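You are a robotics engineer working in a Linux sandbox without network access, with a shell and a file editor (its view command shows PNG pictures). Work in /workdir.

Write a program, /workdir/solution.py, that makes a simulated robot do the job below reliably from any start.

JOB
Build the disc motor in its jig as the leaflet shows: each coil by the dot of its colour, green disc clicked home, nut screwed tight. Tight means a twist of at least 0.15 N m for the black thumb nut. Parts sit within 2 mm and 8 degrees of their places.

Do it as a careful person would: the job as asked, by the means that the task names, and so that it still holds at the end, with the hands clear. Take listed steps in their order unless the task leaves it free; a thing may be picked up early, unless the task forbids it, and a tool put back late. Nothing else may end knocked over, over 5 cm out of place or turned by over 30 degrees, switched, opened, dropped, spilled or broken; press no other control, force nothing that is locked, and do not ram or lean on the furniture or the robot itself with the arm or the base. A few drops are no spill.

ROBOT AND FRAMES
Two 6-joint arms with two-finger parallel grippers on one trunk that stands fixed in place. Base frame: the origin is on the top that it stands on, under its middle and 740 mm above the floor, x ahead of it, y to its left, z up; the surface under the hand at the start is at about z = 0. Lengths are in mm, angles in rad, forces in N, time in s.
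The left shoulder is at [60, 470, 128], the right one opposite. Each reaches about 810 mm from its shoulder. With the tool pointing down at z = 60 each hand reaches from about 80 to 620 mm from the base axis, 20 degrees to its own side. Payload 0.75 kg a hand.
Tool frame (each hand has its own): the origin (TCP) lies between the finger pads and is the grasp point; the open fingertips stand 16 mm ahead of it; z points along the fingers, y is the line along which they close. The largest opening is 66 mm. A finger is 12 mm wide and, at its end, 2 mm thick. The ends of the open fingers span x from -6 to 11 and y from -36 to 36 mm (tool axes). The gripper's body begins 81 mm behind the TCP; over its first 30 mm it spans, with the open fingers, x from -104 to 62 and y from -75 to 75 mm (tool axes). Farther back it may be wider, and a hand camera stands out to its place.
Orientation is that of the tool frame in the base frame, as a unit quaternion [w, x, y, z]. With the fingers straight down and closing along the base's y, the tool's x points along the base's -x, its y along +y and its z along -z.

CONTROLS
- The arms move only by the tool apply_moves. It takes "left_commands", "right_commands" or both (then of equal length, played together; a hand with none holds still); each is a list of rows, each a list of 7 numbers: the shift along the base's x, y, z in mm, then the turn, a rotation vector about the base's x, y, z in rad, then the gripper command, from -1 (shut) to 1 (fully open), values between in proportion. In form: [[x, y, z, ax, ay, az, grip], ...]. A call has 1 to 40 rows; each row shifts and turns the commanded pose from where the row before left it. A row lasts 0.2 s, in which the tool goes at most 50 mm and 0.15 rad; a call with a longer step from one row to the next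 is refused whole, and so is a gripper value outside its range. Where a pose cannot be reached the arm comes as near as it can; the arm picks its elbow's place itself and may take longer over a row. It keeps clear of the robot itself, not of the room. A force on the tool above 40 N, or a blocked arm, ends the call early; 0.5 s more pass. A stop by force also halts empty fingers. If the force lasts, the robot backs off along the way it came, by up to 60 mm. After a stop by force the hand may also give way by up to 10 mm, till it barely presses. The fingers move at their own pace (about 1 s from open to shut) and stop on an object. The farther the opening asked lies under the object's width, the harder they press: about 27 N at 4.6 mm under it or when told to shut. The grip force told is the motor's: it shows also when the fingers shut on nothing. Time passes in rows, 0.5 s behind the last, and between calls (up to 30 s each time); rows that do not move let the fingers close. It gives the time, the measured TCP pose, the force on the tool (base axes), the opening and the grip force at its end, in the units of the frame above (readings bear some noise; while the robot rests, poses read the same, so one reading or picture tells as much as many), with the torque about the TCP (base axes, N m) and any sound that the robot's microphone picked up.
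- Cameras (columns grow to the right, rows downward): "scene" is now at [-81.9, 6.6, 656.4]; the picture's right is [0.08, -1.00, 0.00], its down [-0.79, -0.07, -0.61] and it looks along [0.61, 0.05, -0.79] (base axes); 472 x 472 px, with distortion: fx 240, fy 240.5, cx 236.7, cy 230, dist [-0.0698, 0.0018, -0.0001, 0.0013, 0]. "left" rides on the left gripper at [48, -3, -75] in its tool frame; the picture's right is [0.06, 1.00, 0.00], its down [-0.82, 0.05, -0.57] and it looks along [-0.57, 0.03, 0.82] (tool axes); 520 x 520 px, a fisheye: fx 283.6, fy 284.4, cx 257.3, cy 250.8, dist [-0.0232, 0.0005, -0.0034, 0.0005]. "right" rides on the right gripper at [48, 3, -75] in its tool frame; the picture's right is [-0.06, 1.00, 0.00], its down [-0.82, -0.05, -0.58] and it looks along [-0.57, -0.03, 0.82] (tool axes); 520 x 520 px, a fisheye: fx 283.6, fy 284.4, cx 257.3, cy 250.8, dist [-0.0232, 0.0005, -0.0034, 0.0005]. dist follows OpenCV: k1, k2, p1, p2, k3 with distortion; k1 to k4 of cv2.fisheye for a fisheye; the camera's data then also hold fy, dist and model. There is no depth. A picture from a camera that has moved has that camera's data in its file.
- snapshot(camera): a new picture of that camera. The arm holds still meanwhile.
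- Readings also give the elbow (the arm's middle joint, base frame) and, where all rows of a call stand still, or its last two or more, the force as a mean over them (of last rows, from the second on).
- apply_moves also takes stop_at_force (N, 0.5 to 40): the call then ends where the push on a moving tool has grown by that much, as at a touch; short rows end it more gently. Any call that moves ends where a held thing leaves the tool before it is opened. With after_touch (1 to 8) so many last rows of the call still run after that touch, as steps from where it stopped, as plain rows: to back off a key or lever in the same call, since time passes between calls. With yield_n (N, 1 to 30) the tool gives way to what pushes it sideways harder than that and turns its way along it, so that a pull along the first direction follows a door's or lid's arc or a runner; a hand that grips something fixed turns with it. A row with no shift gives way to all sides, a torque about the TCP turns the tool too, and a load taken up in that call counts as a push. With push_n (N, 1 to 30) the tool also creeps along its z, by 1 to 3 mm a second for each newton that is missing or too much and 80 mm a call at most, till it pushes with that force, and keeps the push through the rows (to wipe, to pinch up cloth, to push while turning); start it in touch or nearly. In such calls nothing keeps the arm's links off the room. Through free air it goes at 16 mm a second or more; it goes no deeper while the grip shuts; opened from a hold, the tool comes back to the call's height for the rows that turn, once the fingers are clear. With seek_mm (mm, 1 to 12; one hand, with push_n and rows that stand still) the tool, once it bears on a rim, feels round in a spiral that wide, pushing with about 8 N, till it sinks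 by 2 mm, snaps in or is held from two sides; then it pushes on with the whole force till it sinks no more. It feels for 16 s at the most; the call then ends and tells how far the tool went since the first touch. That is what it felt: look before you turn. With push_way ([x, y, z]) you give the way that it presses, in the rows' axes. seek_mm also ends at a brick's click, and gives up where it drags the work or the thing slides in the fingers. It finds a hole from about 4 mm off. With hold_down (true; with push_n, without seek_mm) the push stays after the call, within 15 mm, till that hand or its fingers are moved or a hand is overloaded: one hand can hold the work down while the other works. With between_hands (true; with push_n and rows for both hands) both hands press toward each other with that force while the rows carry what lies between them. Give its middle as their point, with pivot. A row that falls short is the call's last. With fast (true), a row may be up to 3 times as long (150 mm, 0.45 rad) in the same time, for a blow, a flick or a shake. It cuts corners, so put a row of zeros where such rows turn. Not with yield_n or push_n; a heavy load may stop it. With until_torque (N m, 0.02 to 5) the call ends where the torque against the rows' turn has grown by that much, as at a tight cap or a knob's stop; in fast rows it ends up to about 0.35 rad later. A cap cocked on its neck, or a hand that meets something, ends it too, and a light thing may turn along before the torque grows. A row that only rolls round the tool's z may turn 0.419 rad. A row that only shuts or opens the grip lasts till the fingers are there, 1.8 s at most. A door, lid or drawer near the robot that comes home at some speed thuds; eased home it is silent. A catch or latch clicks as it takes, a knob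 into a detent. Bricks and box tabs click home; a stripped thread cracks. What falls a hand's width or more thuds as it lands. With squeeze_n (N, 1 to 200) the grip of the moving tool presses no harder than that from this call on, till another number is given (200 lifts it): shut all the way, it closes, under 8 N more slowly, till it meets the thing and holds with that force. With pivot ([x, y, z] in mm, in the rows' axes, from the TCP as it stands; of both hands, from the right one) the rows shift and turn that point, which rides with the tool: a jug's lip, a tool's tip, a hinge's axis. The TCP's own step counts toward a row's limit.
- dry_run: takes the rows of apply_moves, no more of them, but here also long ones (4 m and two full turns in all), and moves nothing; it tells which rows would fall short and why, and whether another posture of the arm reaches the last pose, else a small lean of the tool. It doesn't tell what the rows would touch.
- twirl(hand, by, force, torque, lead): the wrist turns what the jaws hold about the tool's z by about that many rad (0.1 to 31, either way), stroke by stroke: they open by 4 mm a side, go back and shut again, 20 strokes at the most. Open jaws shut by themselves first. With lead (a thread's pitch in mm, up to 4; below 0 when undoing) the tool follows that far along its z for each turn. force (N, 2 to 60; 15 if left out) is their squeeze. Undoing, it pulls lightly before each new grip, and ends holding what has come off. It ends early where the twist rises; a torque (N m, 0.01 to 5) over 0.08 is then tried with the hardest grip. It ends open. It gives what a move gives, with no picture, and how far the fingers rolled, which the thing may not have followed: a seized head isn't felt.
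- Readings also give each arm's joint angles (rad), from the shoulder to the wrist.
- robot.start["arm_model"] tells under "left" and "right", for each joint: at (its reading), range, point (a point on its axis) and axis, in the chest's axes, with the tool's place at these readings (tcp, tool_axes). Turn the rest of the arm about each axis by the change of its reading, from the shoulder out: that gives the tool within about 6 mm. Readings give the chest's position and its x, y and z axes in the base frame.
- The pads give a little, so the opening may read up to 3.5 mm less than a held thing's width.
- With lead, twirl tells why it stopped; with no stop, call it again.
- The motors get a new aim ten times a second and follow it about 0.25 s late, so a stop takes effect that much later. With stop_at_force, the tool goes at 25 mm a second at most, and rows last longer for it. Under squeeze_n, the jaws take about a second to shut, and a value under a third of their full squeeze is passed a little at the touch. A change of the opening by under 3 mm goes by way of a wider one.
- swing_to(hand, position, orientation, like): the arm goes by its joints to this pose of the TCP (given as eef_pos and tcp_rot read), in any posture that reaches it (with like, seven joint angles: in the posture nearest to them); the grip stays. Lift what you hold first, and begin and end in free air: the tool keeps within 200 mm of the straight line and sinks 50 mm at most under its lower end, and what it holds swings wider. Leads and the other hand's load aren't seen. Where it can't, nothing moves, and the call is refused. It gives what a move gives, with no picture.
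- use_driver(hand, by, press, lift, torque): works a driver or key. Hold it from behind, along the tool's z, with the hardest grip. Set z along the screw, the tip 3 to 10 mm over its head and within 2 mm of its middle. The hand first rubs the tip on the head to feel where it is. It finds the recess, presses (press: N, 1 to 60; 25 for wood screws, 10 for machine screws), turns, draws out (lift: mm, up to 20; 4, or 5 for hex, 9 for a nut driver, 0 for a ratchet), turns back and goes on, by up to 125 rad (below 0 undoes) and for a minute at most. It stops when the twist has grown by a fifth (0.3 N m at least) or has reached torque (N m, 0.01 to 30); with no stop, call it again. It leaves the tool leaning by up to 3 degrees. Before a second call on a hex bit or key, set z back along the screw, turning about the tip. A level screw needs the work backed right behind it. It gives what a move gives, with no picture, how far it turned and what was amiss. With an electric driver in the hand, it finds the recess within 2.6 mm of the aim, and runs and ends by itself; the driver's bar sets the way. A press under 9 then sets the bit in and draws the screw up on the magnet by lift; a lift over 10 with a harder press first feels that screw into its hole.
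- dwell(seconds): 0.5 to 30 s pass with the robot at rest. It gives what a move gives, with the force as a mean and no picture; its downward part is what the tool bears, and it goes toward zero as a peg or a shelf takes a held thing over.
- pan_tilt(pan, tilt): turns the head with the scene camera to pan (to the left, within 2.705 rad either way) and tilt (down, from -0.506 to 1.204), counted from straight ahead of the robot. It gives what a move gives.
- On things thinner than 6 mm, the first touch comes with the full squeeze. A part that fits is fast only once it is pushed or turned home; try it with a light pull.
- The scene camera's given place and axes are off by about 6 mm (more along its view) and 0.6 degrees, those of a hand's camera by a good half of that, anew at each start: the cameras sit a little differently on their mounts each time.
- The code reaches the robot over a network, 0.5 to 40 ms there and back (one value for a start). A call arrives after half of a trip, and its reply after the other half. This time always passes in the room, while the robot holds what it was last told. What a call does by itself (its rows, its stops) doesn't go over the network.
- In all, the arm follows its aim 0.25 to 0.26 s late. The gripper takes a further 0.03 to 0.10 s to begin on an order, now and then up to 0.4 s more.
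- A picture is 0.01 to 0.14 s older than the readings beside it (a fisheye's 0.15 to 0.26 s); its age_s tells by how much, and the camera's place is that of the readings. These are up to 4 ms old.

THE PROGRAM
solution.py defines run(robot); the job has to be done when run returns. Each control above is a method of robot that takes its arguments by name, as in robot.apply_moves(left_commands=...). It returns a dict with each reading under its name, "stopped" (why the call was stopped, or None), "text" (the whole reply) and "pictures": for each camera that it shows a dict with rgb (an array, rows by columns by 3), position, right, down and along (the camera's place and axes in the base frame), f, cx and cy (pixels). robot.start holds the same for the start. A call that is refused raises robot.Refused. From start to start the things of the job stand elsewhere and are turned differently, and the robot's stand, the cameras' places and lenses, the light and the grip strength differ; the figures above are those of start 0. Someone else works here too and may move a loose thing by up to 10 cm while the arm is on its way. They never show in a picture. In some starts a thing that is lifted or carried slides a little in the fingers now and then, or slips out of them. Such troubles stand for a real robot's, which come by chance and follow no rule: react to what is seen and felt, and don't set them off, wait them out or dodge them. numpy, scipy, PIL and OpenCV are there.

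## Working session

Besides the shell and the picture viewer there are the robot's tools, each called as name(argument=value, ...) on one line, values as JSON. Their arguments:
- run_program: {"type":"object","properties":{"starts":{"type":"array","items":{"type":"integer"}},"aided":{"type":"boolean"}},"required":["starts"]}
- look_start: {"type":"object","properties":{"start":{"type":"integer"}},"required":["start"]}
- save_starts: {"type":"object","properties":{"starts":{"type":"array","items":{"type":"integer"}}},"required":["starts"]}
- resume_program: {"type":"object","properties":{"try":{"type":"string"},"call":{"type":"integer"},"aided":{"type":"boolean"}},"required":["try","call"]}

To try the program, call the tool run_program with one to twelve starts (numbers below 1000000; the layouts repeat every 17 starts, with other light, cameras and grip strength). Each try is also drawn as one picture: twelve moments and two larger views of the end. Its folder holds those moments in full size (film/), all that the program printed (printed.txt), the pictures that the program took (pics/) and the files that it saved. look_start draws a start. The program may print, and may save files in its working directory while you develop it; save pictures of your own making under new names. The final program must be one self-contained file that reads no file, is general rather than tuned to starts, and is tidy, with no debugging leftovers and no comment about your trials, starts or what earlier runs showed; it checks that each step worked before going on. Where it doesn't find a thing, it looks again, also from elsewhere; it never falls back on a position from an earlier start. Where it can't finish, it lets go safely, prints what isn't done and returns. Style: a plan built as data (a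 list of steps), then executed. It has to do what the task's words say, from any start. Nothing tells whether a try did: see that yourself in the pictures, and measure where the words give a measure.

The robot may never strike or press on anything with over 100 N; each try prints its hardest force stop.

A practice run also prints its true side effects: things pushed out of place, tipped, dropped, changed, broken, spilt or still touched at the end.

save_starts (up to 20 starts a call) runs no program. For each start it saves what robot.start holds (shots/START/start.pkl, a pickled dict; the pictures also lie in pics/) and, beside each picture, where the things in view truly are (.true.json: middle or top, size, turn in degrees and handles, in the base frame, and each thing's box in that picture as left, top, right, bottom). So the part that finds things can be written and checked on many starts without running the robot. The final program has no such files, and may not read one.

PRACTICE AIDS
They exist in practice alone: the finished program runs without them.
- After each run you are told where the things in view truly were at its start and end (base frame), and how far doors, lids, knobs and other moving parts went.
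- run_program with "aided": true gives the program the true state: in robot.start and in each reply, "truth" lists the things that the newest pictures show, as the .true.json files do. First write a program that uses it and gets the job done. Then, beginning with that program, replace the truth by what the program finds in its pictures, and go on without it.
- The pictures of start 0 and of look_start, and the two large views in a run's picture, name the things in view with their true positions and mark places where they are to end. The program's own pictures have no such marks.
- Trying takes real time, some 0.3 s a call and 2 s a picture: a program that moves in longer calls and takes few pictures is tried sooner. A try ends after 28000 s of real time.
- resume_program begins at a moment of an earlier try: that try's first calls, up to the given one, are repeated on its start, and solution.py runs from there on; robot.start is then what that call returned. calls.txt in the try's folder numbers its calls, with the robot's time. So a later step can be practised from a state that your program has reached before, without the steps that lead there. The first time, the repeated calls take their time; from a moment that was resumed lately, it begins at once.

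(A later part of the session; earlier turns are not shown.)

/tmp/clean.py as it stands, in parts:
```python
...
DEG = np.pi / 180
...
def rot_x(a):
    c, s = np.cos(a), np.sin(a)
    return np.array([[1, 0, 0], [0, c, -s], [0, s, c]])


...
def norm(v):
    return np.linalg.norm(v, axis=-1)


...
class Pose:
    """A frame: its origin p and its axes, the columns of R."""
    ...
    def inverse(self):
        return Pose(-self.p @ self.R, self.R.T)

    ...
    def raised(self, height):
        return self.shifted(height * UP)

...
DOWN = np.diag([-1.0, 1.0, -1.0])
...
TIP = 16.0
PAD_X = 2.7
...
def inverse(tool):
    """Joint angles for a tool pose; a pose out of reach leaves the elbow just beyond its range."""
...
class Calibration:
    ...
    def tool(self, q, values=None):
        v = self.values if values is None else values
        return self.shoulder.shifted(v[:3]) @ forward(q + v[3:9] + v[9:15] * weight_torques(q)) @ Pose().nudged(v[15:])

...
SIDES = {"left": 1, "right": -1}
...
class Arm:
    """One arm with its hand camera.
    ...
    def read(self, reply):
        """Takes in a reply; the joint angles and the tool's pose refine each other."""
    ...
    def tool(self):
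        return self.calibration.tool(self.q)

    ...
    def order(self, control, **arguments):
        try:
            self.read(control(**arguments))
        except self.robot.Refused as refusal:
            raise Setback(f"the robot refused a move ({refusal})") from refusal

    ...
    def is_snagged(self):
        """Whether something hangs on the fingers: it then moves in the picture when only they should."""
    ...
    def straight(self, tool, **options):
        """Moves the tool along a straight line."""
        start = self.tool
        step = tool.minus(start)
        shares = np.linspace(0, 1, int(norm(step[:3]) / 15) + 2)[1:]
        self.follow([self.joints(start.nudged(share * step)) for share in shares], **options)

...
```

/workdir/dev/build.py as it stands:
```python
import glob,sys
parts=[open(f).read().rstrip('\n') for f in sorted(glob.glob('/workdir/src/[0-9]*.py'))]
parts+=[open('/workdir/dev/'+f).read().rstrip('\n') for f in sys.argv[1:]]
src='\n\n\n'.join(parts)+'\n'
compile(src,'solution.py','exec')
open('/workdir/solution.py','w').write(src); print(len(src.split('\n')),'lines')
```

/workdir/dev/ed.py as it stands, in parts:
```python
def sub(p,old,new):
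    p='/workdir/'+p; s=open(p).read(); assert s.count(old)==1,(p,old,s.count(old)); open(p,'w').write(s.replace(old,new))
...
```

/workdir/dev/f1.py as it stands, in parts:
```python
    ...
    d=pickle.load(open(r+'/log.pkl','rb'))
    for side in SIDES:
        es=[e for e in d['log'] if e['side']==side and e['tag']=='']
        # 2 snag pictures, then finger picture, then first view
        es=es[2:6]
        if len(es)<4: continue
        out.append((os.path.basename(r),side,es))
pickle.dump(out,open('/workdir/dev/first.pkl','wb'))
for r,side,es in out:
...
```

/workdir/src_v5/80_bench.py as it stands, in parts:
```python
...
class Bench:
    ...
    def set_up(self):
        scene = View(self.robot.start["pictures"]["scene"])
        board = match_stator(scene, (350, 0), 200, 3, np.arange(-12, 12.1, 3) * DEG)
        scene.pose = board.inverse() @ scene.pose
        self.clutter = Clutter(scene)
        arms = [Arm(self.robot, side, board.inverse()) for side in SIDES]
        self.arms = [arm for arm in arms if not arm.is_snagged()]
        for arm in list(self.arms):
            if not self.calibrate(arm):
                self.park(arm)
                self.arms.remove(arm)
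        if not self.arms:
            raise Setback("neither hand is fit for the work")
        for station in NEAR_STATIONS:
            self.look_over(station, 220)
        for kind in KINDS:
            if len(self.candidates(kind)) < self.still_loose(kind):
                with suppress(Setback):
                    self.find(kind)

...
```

View /workdir/pics/m1.png

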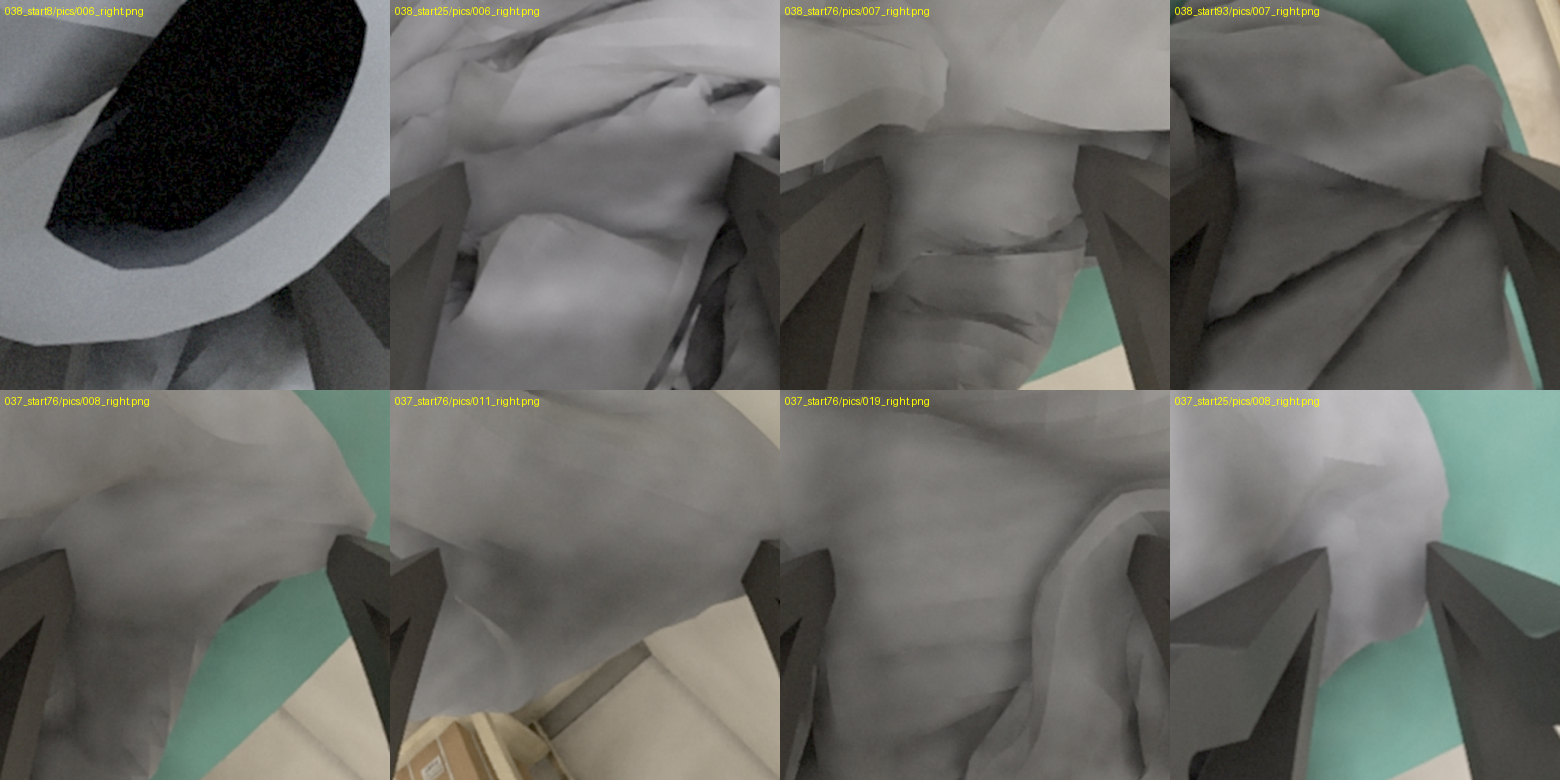

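```bash
cd /workdir && cat > dev/snag.py <<'E'
import time as _time
np.set_printoptions(precision=0, suppress=True)
def run(robot):
    T0 = _time.time()
    key = robot.start['pictures']['scene']['position']
    V = {(-81.0, 1.5): (0, 30), (-93.6, 7.1): (8, 20), (-98.9, 7.7): (0, 20), (-92.3, 1.9): (8, 30), (-81.7, -0.3): (0, 40)}
    k = min(V, key=lambda k: norm(np.subtract(k, key[:2])))
    g0, tilt = V[k] if norm(np.subtract(k, key[:2])) < 0.2 else (4, 25)
    print(g0, tilt)
    arm = Arm(robot, 'right', Pose())
    def state(tag):
        r = robot.snapshot(camera='scene')
        t = [t for t in r['truth'] if 'grey' in t['name']][0]
        print(tag, t['centre'], t['top_z'], round(_time.time() - T0))
        return t['top_z']
    def rows(k, **o):
        arm.order(robot.apply_moves, right_commands=k, **o); arm.aim = arm.q
    R = rot_x(tilt * DEG) @ DOWN
    tip = Pose((PAD_X, -g0 / 2 - 1, TIP))
    at = Pose((335, -465, 0), R)
    arm.grip = float(g0)
    arm.straight(at.raised(150) @ tip.inverse())
    arm.straight(at.raised(50) @ tip.inverse(), free=False)
    g = np.linspace(g0, 66, 8); G = g[0] / 33 - 1
    for attempt in range(2):
        rows([[0, 0, -10, 0, 0, 0, G]] * 7, stop_at_force=10)
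        d = R[:, 1] * (g[1] - g[0]) / 2
        rows([[0, 0, 0, 0, 0, 0, G]] * 4 + [[*map(float, d), 0, 0, 0, float(x / 33 - 1)] for x in g[1:]] + [[0, 0, 0, 0, 0, 0, 1]] * 8, push_n=25, push_way=[0, 0, -1])
        print(' open', arm.opening, arm.force, arm.tool.p, str(arm.reply['stopped'])[:60])
        rows([[0, 0, 40, 0, 0, 0, 1]] * 4)
        if state(' up') < 150:
            print('FREED'); rows([[0, 0, 40, 0, 0, 0, 1]] * 2)
            for i in range(3):
                t = _time.time(); robot.apply_moves(left_commands=[[0, 0, 1, 0, 0, 0, 1]] * 12); print(round(_time.time() - t, 1))
            break
        if attempt < 1:
            s = (at.raised(45).p - (arm.tool @ tip).p) / 5
            rows([[*map(float, s), 0, 0, 0, G]] * 5)
        else: rows([[0, 0, -30, 0, 0, 0, 1]] * 3)
E
python dev/build.py snag.py
```

```text
2045 lines
```

run_program(starts=[8,25,42,76,93,110], aided=true)

```text
start 8: the program ran to its end; ended at 22 s after 12 calls; force stops 0; side effects: shirt grey is still touched; picture: runs/039_start8/film.png
truly, at the start (base frame, mm): red motor coil middle [408.0, 106.0, 25.0], turned 178.0 degrees; yellow motor coil middle [205.0, 178.0, 25.0], turned -41.0 degrees; blue motor coil middle [321.0, 133.0, 25.0], turned 77.0 degrees; red motor coil middle [300.0, 239.0, 25.0], turned -67.0 degrees; yellow motor coil middle [264.0, 136.0, 25.0], turned 151.0 degrees; blue motor coil middle [414.0, 226.0, 25.0], turned 34.0 degrees; steel thrust bearing middle [291.0, 311.0, 12.0], turned -31.0 degrees; motor rotor middle [381.0, -140.0, 32.0], turned -90.0 degrees; brass collar middle [144.0, 148.0, 5.0], turned 66.0 degrees; green contact disc middle [223.0, -211.0, 22.0], turned 6.0 degrees; black thumb nut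 middle [336.0, 334.0, 7.0], turned -159.0 degrees; grey work shirt middle [322.0, -420.0, 55.0], its own corners (two of the hem, then the upper outer ends) [[383.0, -463.0, 2.0], [354.0, -445.0, 2.0], [402.0, -358.0, 20.0], [383.0, -394.0, 1.0]], the middle of its top edge [321.0, -367.0, 75.0], 12% lying open; blue work shirt middle [276.0, 488.0, 44.0], its own corners (two of the hem, then the upper outer ends) [[183.0, 480.0, 3.0], [286.0, 505.0, 2.0], [195.0, 364.0, 12.0], [208.0, 547.0, 1.0]], the middle of its top edge [384.0, 456.0, 5.0], 12% lying open; motor stator middle [309.0, 25.0, 58.0], turned -90.0 degrees; motor board middle [309.0, 25.0, 12.0], turned -90.0 degrees
truly, at the end (base frame, mm): red motor coil middle [408.0, 106.0, 25.0], turned 178.0 degrees; yellow motor coil middle [205.0, 178.0, 25.0], turned -41.0 degrees; blue motor coil middle [321.0, 133.0, 25.0], turned 77.0 degrees; red motor coil middle [300.0, 239.0, 25.0], turned -67.0 degrees; yellow motor coil middle [264.0, 136.0, 25.0], turned 151.0 degrees; blue motor coil middle [414.0, 226.0, 25.0], turned 34.0 degrees; steel thrust bearing middle [291.0, 311.0, 12.0], turned -31.0 degrees; motor rotor middle [381.0, -140.0, 32.0], turned -90.0 degrees; brass collar middle [144.0, 148.0, 5.0], turned 66.0 degrees; green contact disc middle [223.0, -211.0, 22.0], turned 6.0 degrees; black thumb nut middle [336.0, 334.0, 7.0], turned -159.0 degrees; grey work shirt middle [320.0, -417.0, 38.0], its own corners (two of the hem, then the upper outer ends) [[383.0, -463.0, 2.0], [354.0, -445.0, 1.0], [402.0, -349.0, 15.0], [383.0, -394.0, 1.0]], the middle of its top edge [296.0, -353.0, 61.0], 12% lying open; blue work shirt middle [276.0, 488.0, 44.0], its own corners (two of the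 hem, then the upper outer ends) [[183.0, 480.0, 3.0], [286.0, 505.0, 2.0], [195.0, 364.0, 12.0], [208.0, 547.0, 1.0]], the middle of its top edge [384.0, 456.0, 5.0], 12% lying open; motor stator middle [309.0, 25.0, 58.0], turned -90.0 degrees; motor board middle [309.0, 25.0, 12.0], turned -90.0 degrees
0 30
 open 28.9 [ 3. -4.  6.] [ 347. -451.   48.] None
 up [316.0, -415.0, 51.0] 200.0 475
 open 62.3 [-8. -3. 28.] [ 343. -441.   52.] None
 up [316.0, -414.0, 49.0] 203.0 736

start 25: the program ran to its end; ended at 23 s after 12 calls; force stops 0; side effects: shirt grey is still touched; picture: runs/039_start25/film.png
truly, at the start (base frame, mm): red motor coil middle [408.0, 106.0, 25.0], turned 178.0 degrees; yellow motor coil middle [205.0, 178.0, 25.0], turned -41.0 degrees; blue motor coil middle [321.0, 133.0, 25.0], turned 77.0 degrees; red motor coil middle [300.0, 239.0, 25.0], turned -67.0 degrees; yellow motor coil middle [264.0, 136.0, 25.0], turned 151.0 degrees; blue motor coil middle [414.0, 226.0, 25.0], turned 34.0 degrees; steel thrust bearing middle [291.0, 311.0, 12.0], turned -31.0 degrees; motor rotor middle [381.0, -140.0, 32.0], turned -90.0 degrees; brass collar middle [144.0, 148.0, 5.0], turned 66.0 degrees; green contact disc middle [223.0, -211.0, 22.0], turned 6.0 degrees; black thumb nut middle [336.0, 334.0, 7.0], turned -159.0 degrees; grey work shirt middle [322.0, -418.0, 55.0], its own corners (two of the hem, then the upper outer ends) [[383.0, -463.0, 2.0], [354.0, -445.0, 2.0], [400.0, -359.0, 21.0], [383.0, -394.0, 1.0]], the middle of its top edge [321.0, -369.0, 76.0], 12% lying open; blue work shirt middle [276.0, 488.0, 44.0], its own corners (two of the hem, then the upper outer ends) [[183.0, 480.0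, 3.0], [286.0, 505.0, 2.0], [195.0, 364.0, 12.0], [208.0, 547.0, 1.0]], the middle of its top edge [384.0, 456.0, 5.0], 12% lying open
truly, at the end (base frame, mm): red motor coil middle [408.0, 106.0, 25.0], turned 178.0 degrees; yellow motor coil middle [205.0, 178.0, 25.0], turned -41.0 degrees; blue motor coil middle [321.0, 133.0, 25.0], turned 77.0 degrees; red motor coil middle [300.0, 239.0, 25.0], turned -67.0 degrees; yellow motor coil middle [264.0, 136.0, 25.0], turned 151.0 degrees; blue motor coil middle [414.0, 226.0, 25.0], turned 34.0 degrees; steel thrust bearing middle [291.0, 311.0, 12.0], turned -31.0 degrees; motor rotor middle [381.0, -140.0, 32.0], turned -90.0 degrees; brass collar middle [144.0, 148.0, 5.0], turned 66.0 degrees; green contact disc middle [223.0, -211.0, 22.0], turned 6.0 degrees; black thumb nut middle [336.0, 334.0, 7.0], turned -159.0 degrees; grey work shirt middle [321.0, -414.0, 37.0], its own corners (two of the hem, then the upper outer ends) [[382.0, -463.0, 2.0], [354.0, -445.0, 1.0], [400.0, -345.0, 16.0], [383.0, -394.0, 1.0]], the middle of its top edge [295.0, -337.0, 54.0], 13% lying open; blue work shirt middle [276.0, 488.0, 44.0], its own corners (two of the hem, then the upper outer ends) [[183.0, 480.0, 3.0], [286.0, 505.0, 2.0], [195.0, 364.0, 12.0], [208.0, 547.0, 1.0]], the middle of its top edge [384.0, 456.0, 5.0], 12% lying open
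8 20
 open 18.6 [-5. -6. 27.] [ 351. -446.   40.] None
 up [316.0, -411.0, 46.0] 179.0 602
 open 60.5 [-6. -2. 27.] [ 351. -439.   48.] None
 up [317.0, -412.0, 47.0] 189.0 913

start 42: the program ran to its end; ended at 22 s after 12 calls; force stops 0; side effects: shirt grey is still touched; picture: runs/039_start42/film.png
truly, at the start (base frame, mm): red motor coil middle [408.0, 106.0, 25.0], turned 178.0 degrees; yellow motor coil middle [205.0, 178.0, 25.0], turned -41.0 degrees; blue motor coil middle [321.0, 133.0, 25.0], turned 77.0 degrees; red motor coil middle [300.0, 239.0, 25.0], turned -67.0 degrees; yellow motor coil middle [264.0, 136.0, 25.0], turned 151.0 degrees; blue motor coil middle [414.0, 226.0, 25.0], turned 34.0 degrees; steel thrust bearing middle [291.0, 311.0, 12.0], turned -31.0 degrees; motor rotor middle [381.0, -140.0, 32.0], turned -90.0 degrees; brass collar middle [144.0, 148.0, 5.0], turned 66.0 degrees; green contact disc middle [223.0, -211.0, 22.0], turned 6.0 degrees; black thumb nut middle [336.0, 334.0, 7.0], turned -159.0 degrees; grey work shirt middle [322.0, -418.0, 55.0], its own corners (two of the hem, then the upper outer ends) [[383.0, -463.0, 2.0], [354.0, -445.0, 2.0], [402.0, -359.0, 20.0], [383.0, -394.0, 1.0]], the middle of its top edge [310.0, -369.0, 76.0], 12% lying open; blue work shirt middle [276.0, 488.0, 44.0], its own corners (two of the hem, then the upper outer ends) [[183.0, 480.0, 3.0], [286.0, 505.0, 2.0], [195.0, 364.0, 12.0], [208.0, 547.0, 1.0]], the middle of its top edge [384.0, 456.0, 5.0], 12% lying open; motor stator middle [309.0, 25.0, 58.0], turned -90.0 degrees; motor board middle [309.0, 25.0, 12.0], turned -90.0 degrees
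truly, at the end (base frame, mm): red motor coil middle [408.0, 106.0, 25.0], turned 178.0 degrees; yellow motor coil middle [205.0, 178.0, 25.0], turned -41.0 degrees; blue motor coil middle [321.0, 133.0, 25.0], turned 77.0 degrees; red motor coil middle [300.0, 239.0, 25.0], turned -67.0 degrees; yellow motor coil middle [264.0, 136.0, 25.0], turned 151.0 degrees; blue motor coil middle [414.0, 226.0, 25.0], turned 34.0 degrees; steel thrust bearing middle [291.0, 311.0, 12.0], turned -31.0 degrees; motor rotor middle [381.0, -140.0, 32.0], turned -90.0 degrees; brass collar middle [144.0, 148.0, 5.0], turned 66.0 degrees; green contact disc middle [223.0, -211.0, 22.0], turned 6.0 degrees; black thumb nut middle [336.0, 334.0, 7.0], turned -159.0 degrees; grey work shirt middle [319.0, -413.0, 37.0], its own corners (two of the hem, then the upper outer ends) [[382.0, -463.0, 2.0], [354.0, -445.0, 1.0], [401.0, -342.0, 11.0], [383.0, -394.0, 1.0]], the middle of its top edge [295.0, -360.0, 57.0], 12% lying open; blue work shirt middle [276.0, 488.0, 44.0], its own corners (two of the hem, then the upper outer ends) [[183.0, 480.0, 3.0], [286.0, 505.0, 2.0], [195.0, 364.0, 12.0], [208.0, 547.0, 1.0]], the middle of its top edge [384.0, 456.0, 5.0], 12% lying open; motor stator middle [309.0, 25.0, 58.0], turned -90.0 degrees; motor board middle [309.0, 25.0, 12.0], turned -90.0 degrees
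0 20
 open 33.3 [ 4. -3.  8.] [ 348. -446.   45.] None
 up [314.0, -412.0, 48.0] 189.0 340
 open 64.4 [-8. -4. 28.] [ 348. -443.   46.] None
 up [316.0, -411.0, 47.0] 187.0 637

start 76: the program ran to its end; ended at 23 s after 12 calls; force stops 0; side effects: shirt grey is still touched; picture: runs/039_start76/film.png
truly, at the start (base frame, mm): red motor coil middle [408.0, 106.0, 25.0], turned 178.0 degrees; yellow motor coil middle [205.0, 178.0, 25.0], turned -41.0 degrees; blue motor coil middle [321.0, 133.0, 25.0], turned 77.0 degrees; red motor coil middle [300.0, 239.0, 25.0], turned -67.0 degrees; yellow motor coil middle [264.0, 136.0, 25.0], turned 151.0 degrees; blue motor coil middle [414.0, 226.0, 25.0], turned 34.0 degrees; steel thrust bearing middle [291.0, 311.0, 12.0], turned -31.0 degrees; motor rotor middle [381.0, -140.0, 32.0], turned -90.0 degrees; brass collar middle [144.0, 148.0, 5.0], turned 66.0 degrees; green contact disc middle [223.0, -211.0, 22.0], turned 6.0 degrees; black thumb nut middle [336.0, 334.0, 7.0], turned -159.0 degrees; grey work shirt middle [321.0, -419.0, 54.0], its own corners (two of the hem, then the upper outer ends) [[383.0, -463.0, 2.0], [354.0, -445.0, 2.0], [401.0, -358.0, 22.0], [383.0, -395.0, 1.0]], the middle of its top edge [332.0, -362.0, 79.0], 12% lying open; blue work shirt middle [276.0, 488.0, 44.0], its own corners (two of the hem, then the upper outer ends) [[183.0, 480.0, 3.0], [286.0, 505.0, 2.0], [195.0, 364.0, 12.0], [208.0, 547.0, 1.0]], the middle of its top edge [384.0, 456.0, 5.0], 12% lying open
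truly, at the end (base frame, mm): red motor coil middle [408.0, 106.0, 25.0], turned 178.0 degrees; yellow motor coil middle [205.0, 178.0, 25.0], turned -41.0 degrees; blue motor coil middle [321.0, 133.0, 25.0], turned 77.0 degrees; red motor coil middle [300.0, 239.0, 25.0], turned -67.0 degrees; yellow motor coil middle [264.0, 136.0, 25.0], turned 151.0 degrees; blue motor coil middle [414.0, 226.0, 25.0], turned 34.0 degrees; steel thrust bearing middle [291.0, 311.0, 12.0], turned -31.0 degrees; motor rotor middle [381.0, -140.0, 32.0], turned -90.0 degrees; brass collar middle [144.0, 148.0, 5.0], turned 66.0 degrees; green contact disc middle [223.0, -211.0, 22.0], turned 6.0 degrees; black thumb nut middle [336.0, 334.0, 7.0], turned -159.0 degrees; grey work shirt middle [320.0, -414.0, 39.0], its own corners (two of the hem, then the upper outer ends) [[382.0, -463.0, 2.0], [354.0, -445.0, 1.0], [401.0, -344.0, 10.0], [383.0, -394.0, 1.0]], the middle of its top edge [324.0, -335.0, 41.0], 13% lying open; blue work shirt middle [276.0, 488.0, 44.0], its own corners (two of the hem, then the upper outer ends) [[183.0, 480.0, 3.0], [286.0, 505.0, 2.0], [195.0, 364.0, 12.0], [208.0, 547.0, 1.0]], the middle of its top edge [384.0, 456.0, 5.0], 12% lying open
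8 30
 open 40.3 [-4. -7. 27.] [ 347. -452.   45.] None
 up [315.0, -413.0, 48.0] 192.0 480
 open 62.4 [-5. -3. 28.] [ 348. -441.   51.] None
 up [317.0, -412.0, 48.0] 196.0 763

start 93: the program ran to its end; ended at 23 s after 12 calls; force stops 0; side effects: shirt grey is still touched; picture: runs/039_start93/film.png
truly, at the start (base frame, mm): red motor coil middle [408.0, 106.0, 25.0], turned 178.0 degrees; yellow motor coil middle [205.0, 178.0, 25.0], turned -41.0 degrees; blue motor coil middle [321.0, 133.0, 25.0], turned 77.0 degrees; red motor coil middle [300.0, 239.0, 25.0], turned -67.0 degrees; yellow motor coil middle [264.0, 136.0, 25.0], turned 151.0 degrees; blue motor coil middle [414.0, 226.0, 25.0], turned 34.0 degrees; steel thrust bearing middle [291.0, 311.0, 12.0], turned -31.0 degrees; motor rotor middle [381.0, -140.0, 32.0], turned -90.0 degrees; brass collar middle [144.0, 148.0, 5.0], turned 66.0 degrees; green contact disc middle [223.0, -211.0, 22.0], turned 6.0 degrees; black thumb nut middle [336.0, 334.0, 7.0], turned -159.0 degrees; grey work shirt middle [321.0, -419.0, 54.0], its own corners (two of the hem, then the upper outer ends) [[383.0, -463.0, 2.0], [354.0, -445.0, 2.0], [400.0, -359.0, 22.0], [383.0, -394.0, 1.0]], the middle of its top edge [311.0, -365.0, 79.0], 12% lying open; blue work shirt middle [276.0, 488.0, 44.0], its own corners (two of the hem, then the upper outer ends) [[183.0, 480.0, 3.0], [286.0, 505.0, 2.0], [195.0, 364.0, 12.0], [208.0, 547.0, 1.0]], the middle of its top edge [384.0, 456.0, 5.0], 12% lying open
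truly, at the end (base frame, mm): red motor coil middle [408.0, 106.0, 25.0], turned 178.0 degrees; yellow motor coil middle [205.0, 178.0, 25.0], turned -41.0 degrees; blue motor coil middle [321.0, 133.0, 25.0], turned 77.0 degrees; red motor coil middle [300.0, 239.0, 25.0], turned -67.0 degrees; yellow motor coil middle [264.0, 136.0, 25.0], turned 151.0 degrees; blue motor coil middle [414.0, 226.0, 25.0], turned 34.0 degrees; steel thrust bearing middle [291.0, 311.0, 12.0], turned -31.0 degrees; motor rotor middle [381.0, -140.0, 32.0], turned -90.0 degrees; brass collar middle [144.0, 148.0, 5.0], turned 66.0 degrees; green contact disc middle [223.0, -211.0, 22.0], turned 6.0 degrees; black thumb nut middle [336.0, 334.0, 7.0], turned -159.0 degrees; grey work shirt middle [319.0, -418.0, 39.0], its own corners (two of the hem, then the upper outer ends) [[383.0, -463.0, 2.0], [354.0, -445.0, 1.0], [401.0, -347.0, 18.0], [383.0, -394.0, 1.0]], the middle of its top edge [296.0, -362.0, 59.0], 12% lying open; blue work shirt middle [276.0, 488.0, 44.0], its own corners (two of the hem, then the upper outer ends) [[183.0, 480.0, 3.0], [286.0, 505.0, 2.0], [195.0, 364.0, 12.0], [208.0, 547.0, 1.0]], the middle of its top edge [384.0, 456.0, 5.0], 12% lying open
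0 40
 open 46.9 [-2. -6. 17.] [ 346. -456.   55.] None
 up [314.0, -414.0, 53.0] 210.0 435
 open 47.9 [-2. -5. 16.] [ 347. -454.   52.] None
 up [315.0, -414.0, 51.0] 209.0 679

start 110: the program ran to its end; ended at 22 s after 12 calls; force stops 0; side effects: shirt grey is still touched; picture: runs/039_start110/film.png
truly, at the start (base frame, mm): red motor coil middle [408.0, 106.0, 25.0], turned 178.0 degrees; yellow motor coil middle [205.0, 178.0, 25.0], turned -41.0 degrees; blue motor coil middle [321.0, 133.0, 25.0], turned 77.0 degrees; red motor coil middle [300.0, 239.0, 25.0], turned -67.0 degrees; yellow motor coil middle [264.0, 136.0, 25.0], turned 151.0 degrees; blue motor coil middle [414.0, 226.0, 25.0], turned 34.0 degrees; steel thrust bearing middle [291.0, 311.0, 12.0], turned -31.0 degrees; motor rotor middle [381.0, -140.0, 32.0], turned -90.0 degrees; brass collar middle [144.0, 148.0, 5.0], turned 66.0 degrees; green contact disc middle [223.0, -211.0, 22.0], turned 6.0 degrees; black thumb nut middle [336.0, 334.0, 7.0], turned -159.0 degrees; grey work shirt middle [321.0, -418.0, 55.0], its own corners (two of the hem, then the upper outer ends) [[383.0, -463.0, 2.0], [354.0, -445.0, 2.0], [400.0, -358.0, 22.0], [383.0, -394.0, 1.0]], the middle of its top edge [321.0, -372.0, 78.0], 12% lying open; blue work shirt middle [276.0, 488.0, 44.0], its own corners (two of the hem, then the upper outer ends) [[183.0, 480.0, 3.0], [286.0, 505.0, 2.0], [195.0, 364.0, 12.0], [208.0, 547.0, 1.0]], the middle of its top edge [384.0, 456.0, 5.0], 12% lying open
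truly, at the end (base frame, mm): red motor coil middle [408.0, 106.0, 25.0], turned 178.0 degrees; yellow motor coil middle [205.0, 178.0, 25.0], turned -41.0 degrees; blue motor coil middle [321.0, 133.0, 25.0], turned 77.0 degrees; red motor coil middle [300.0, 239.0, 25.0], turned -67.0 degrees; yellow motor coil middle [264.0, 136.0, 25.0], turned 151.0 degrees; blue motor coil middle [414.0, 226.0, 25.0], turned 34.0 degrees; steel thrust bearing middle [291.0, 311.0, 12.0], turned -31.0 degrees; motor rotor middle [381.0, -140.0, 32.0], turned -90.0 degrees; brass collar middle [144.0, 148.0, 5.0], turned 66.0 degrees; green contact disc middle [223.0, -211.0, 22.0], turned 6.0 degrees; black thumb nut middle [336.0, 334.0, 7.0], turned -159.0 degrees; grey work shirt middle [318.0, -413.0, 38.0], its own corners (two of the hem, then the upper outer ends) [[383.0, -463.0, 2.0], [354.0, -445.0, 1.0], [399.0, -343.0, 16.0], [383.0, -394.0, 1.0]], the middle of its top edge [310.0, -353.0, 65.0], 12% lying open; blue work shirt middle [276.0, 488.0, 44.0], its own corners (two of the hem, then the upper outer ends) [[183.0, 480.0, 3.0], [286.0, 505.0, 2.0], [195.0, 364.0, 12.0], [208.0, 547.0, 1.0]], the middle of its top edge [384.0, 456.0, 5.0], 12% lying open
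4 25
 open 34.8 [-5. -7. 26.] [ 348. -451.   44.] None
 up [314.0, -411.0, 48.0] 188.0 386
 open 58.4 [-6. -4. 26.] [ 346. -443.   50.] None
 up [315.0, -411.0, 49.0] 202.0 727
```

```bash
cd /workdir && python - <<'E'
exec(open('dev/ed.py').read())
sub('src/80_bench.py','''        arms = [Arm(self.robot, side, board.inverse()) for side in SIDES]
        self.arms = [arm for arm in arms if not arm.is_snagged()]
''','''        for side in SIDES:
            arm = Arm(self.robot, side, board.inverse())
            if arm.is_snagged():
                print(f"The {side} hand is not clear: something hangs on its fingers, so it stays where it is.")
            else:
                self.arms.append(arm)
''')
E
python dev/build.py log.py
```

```text
2089 lines
```

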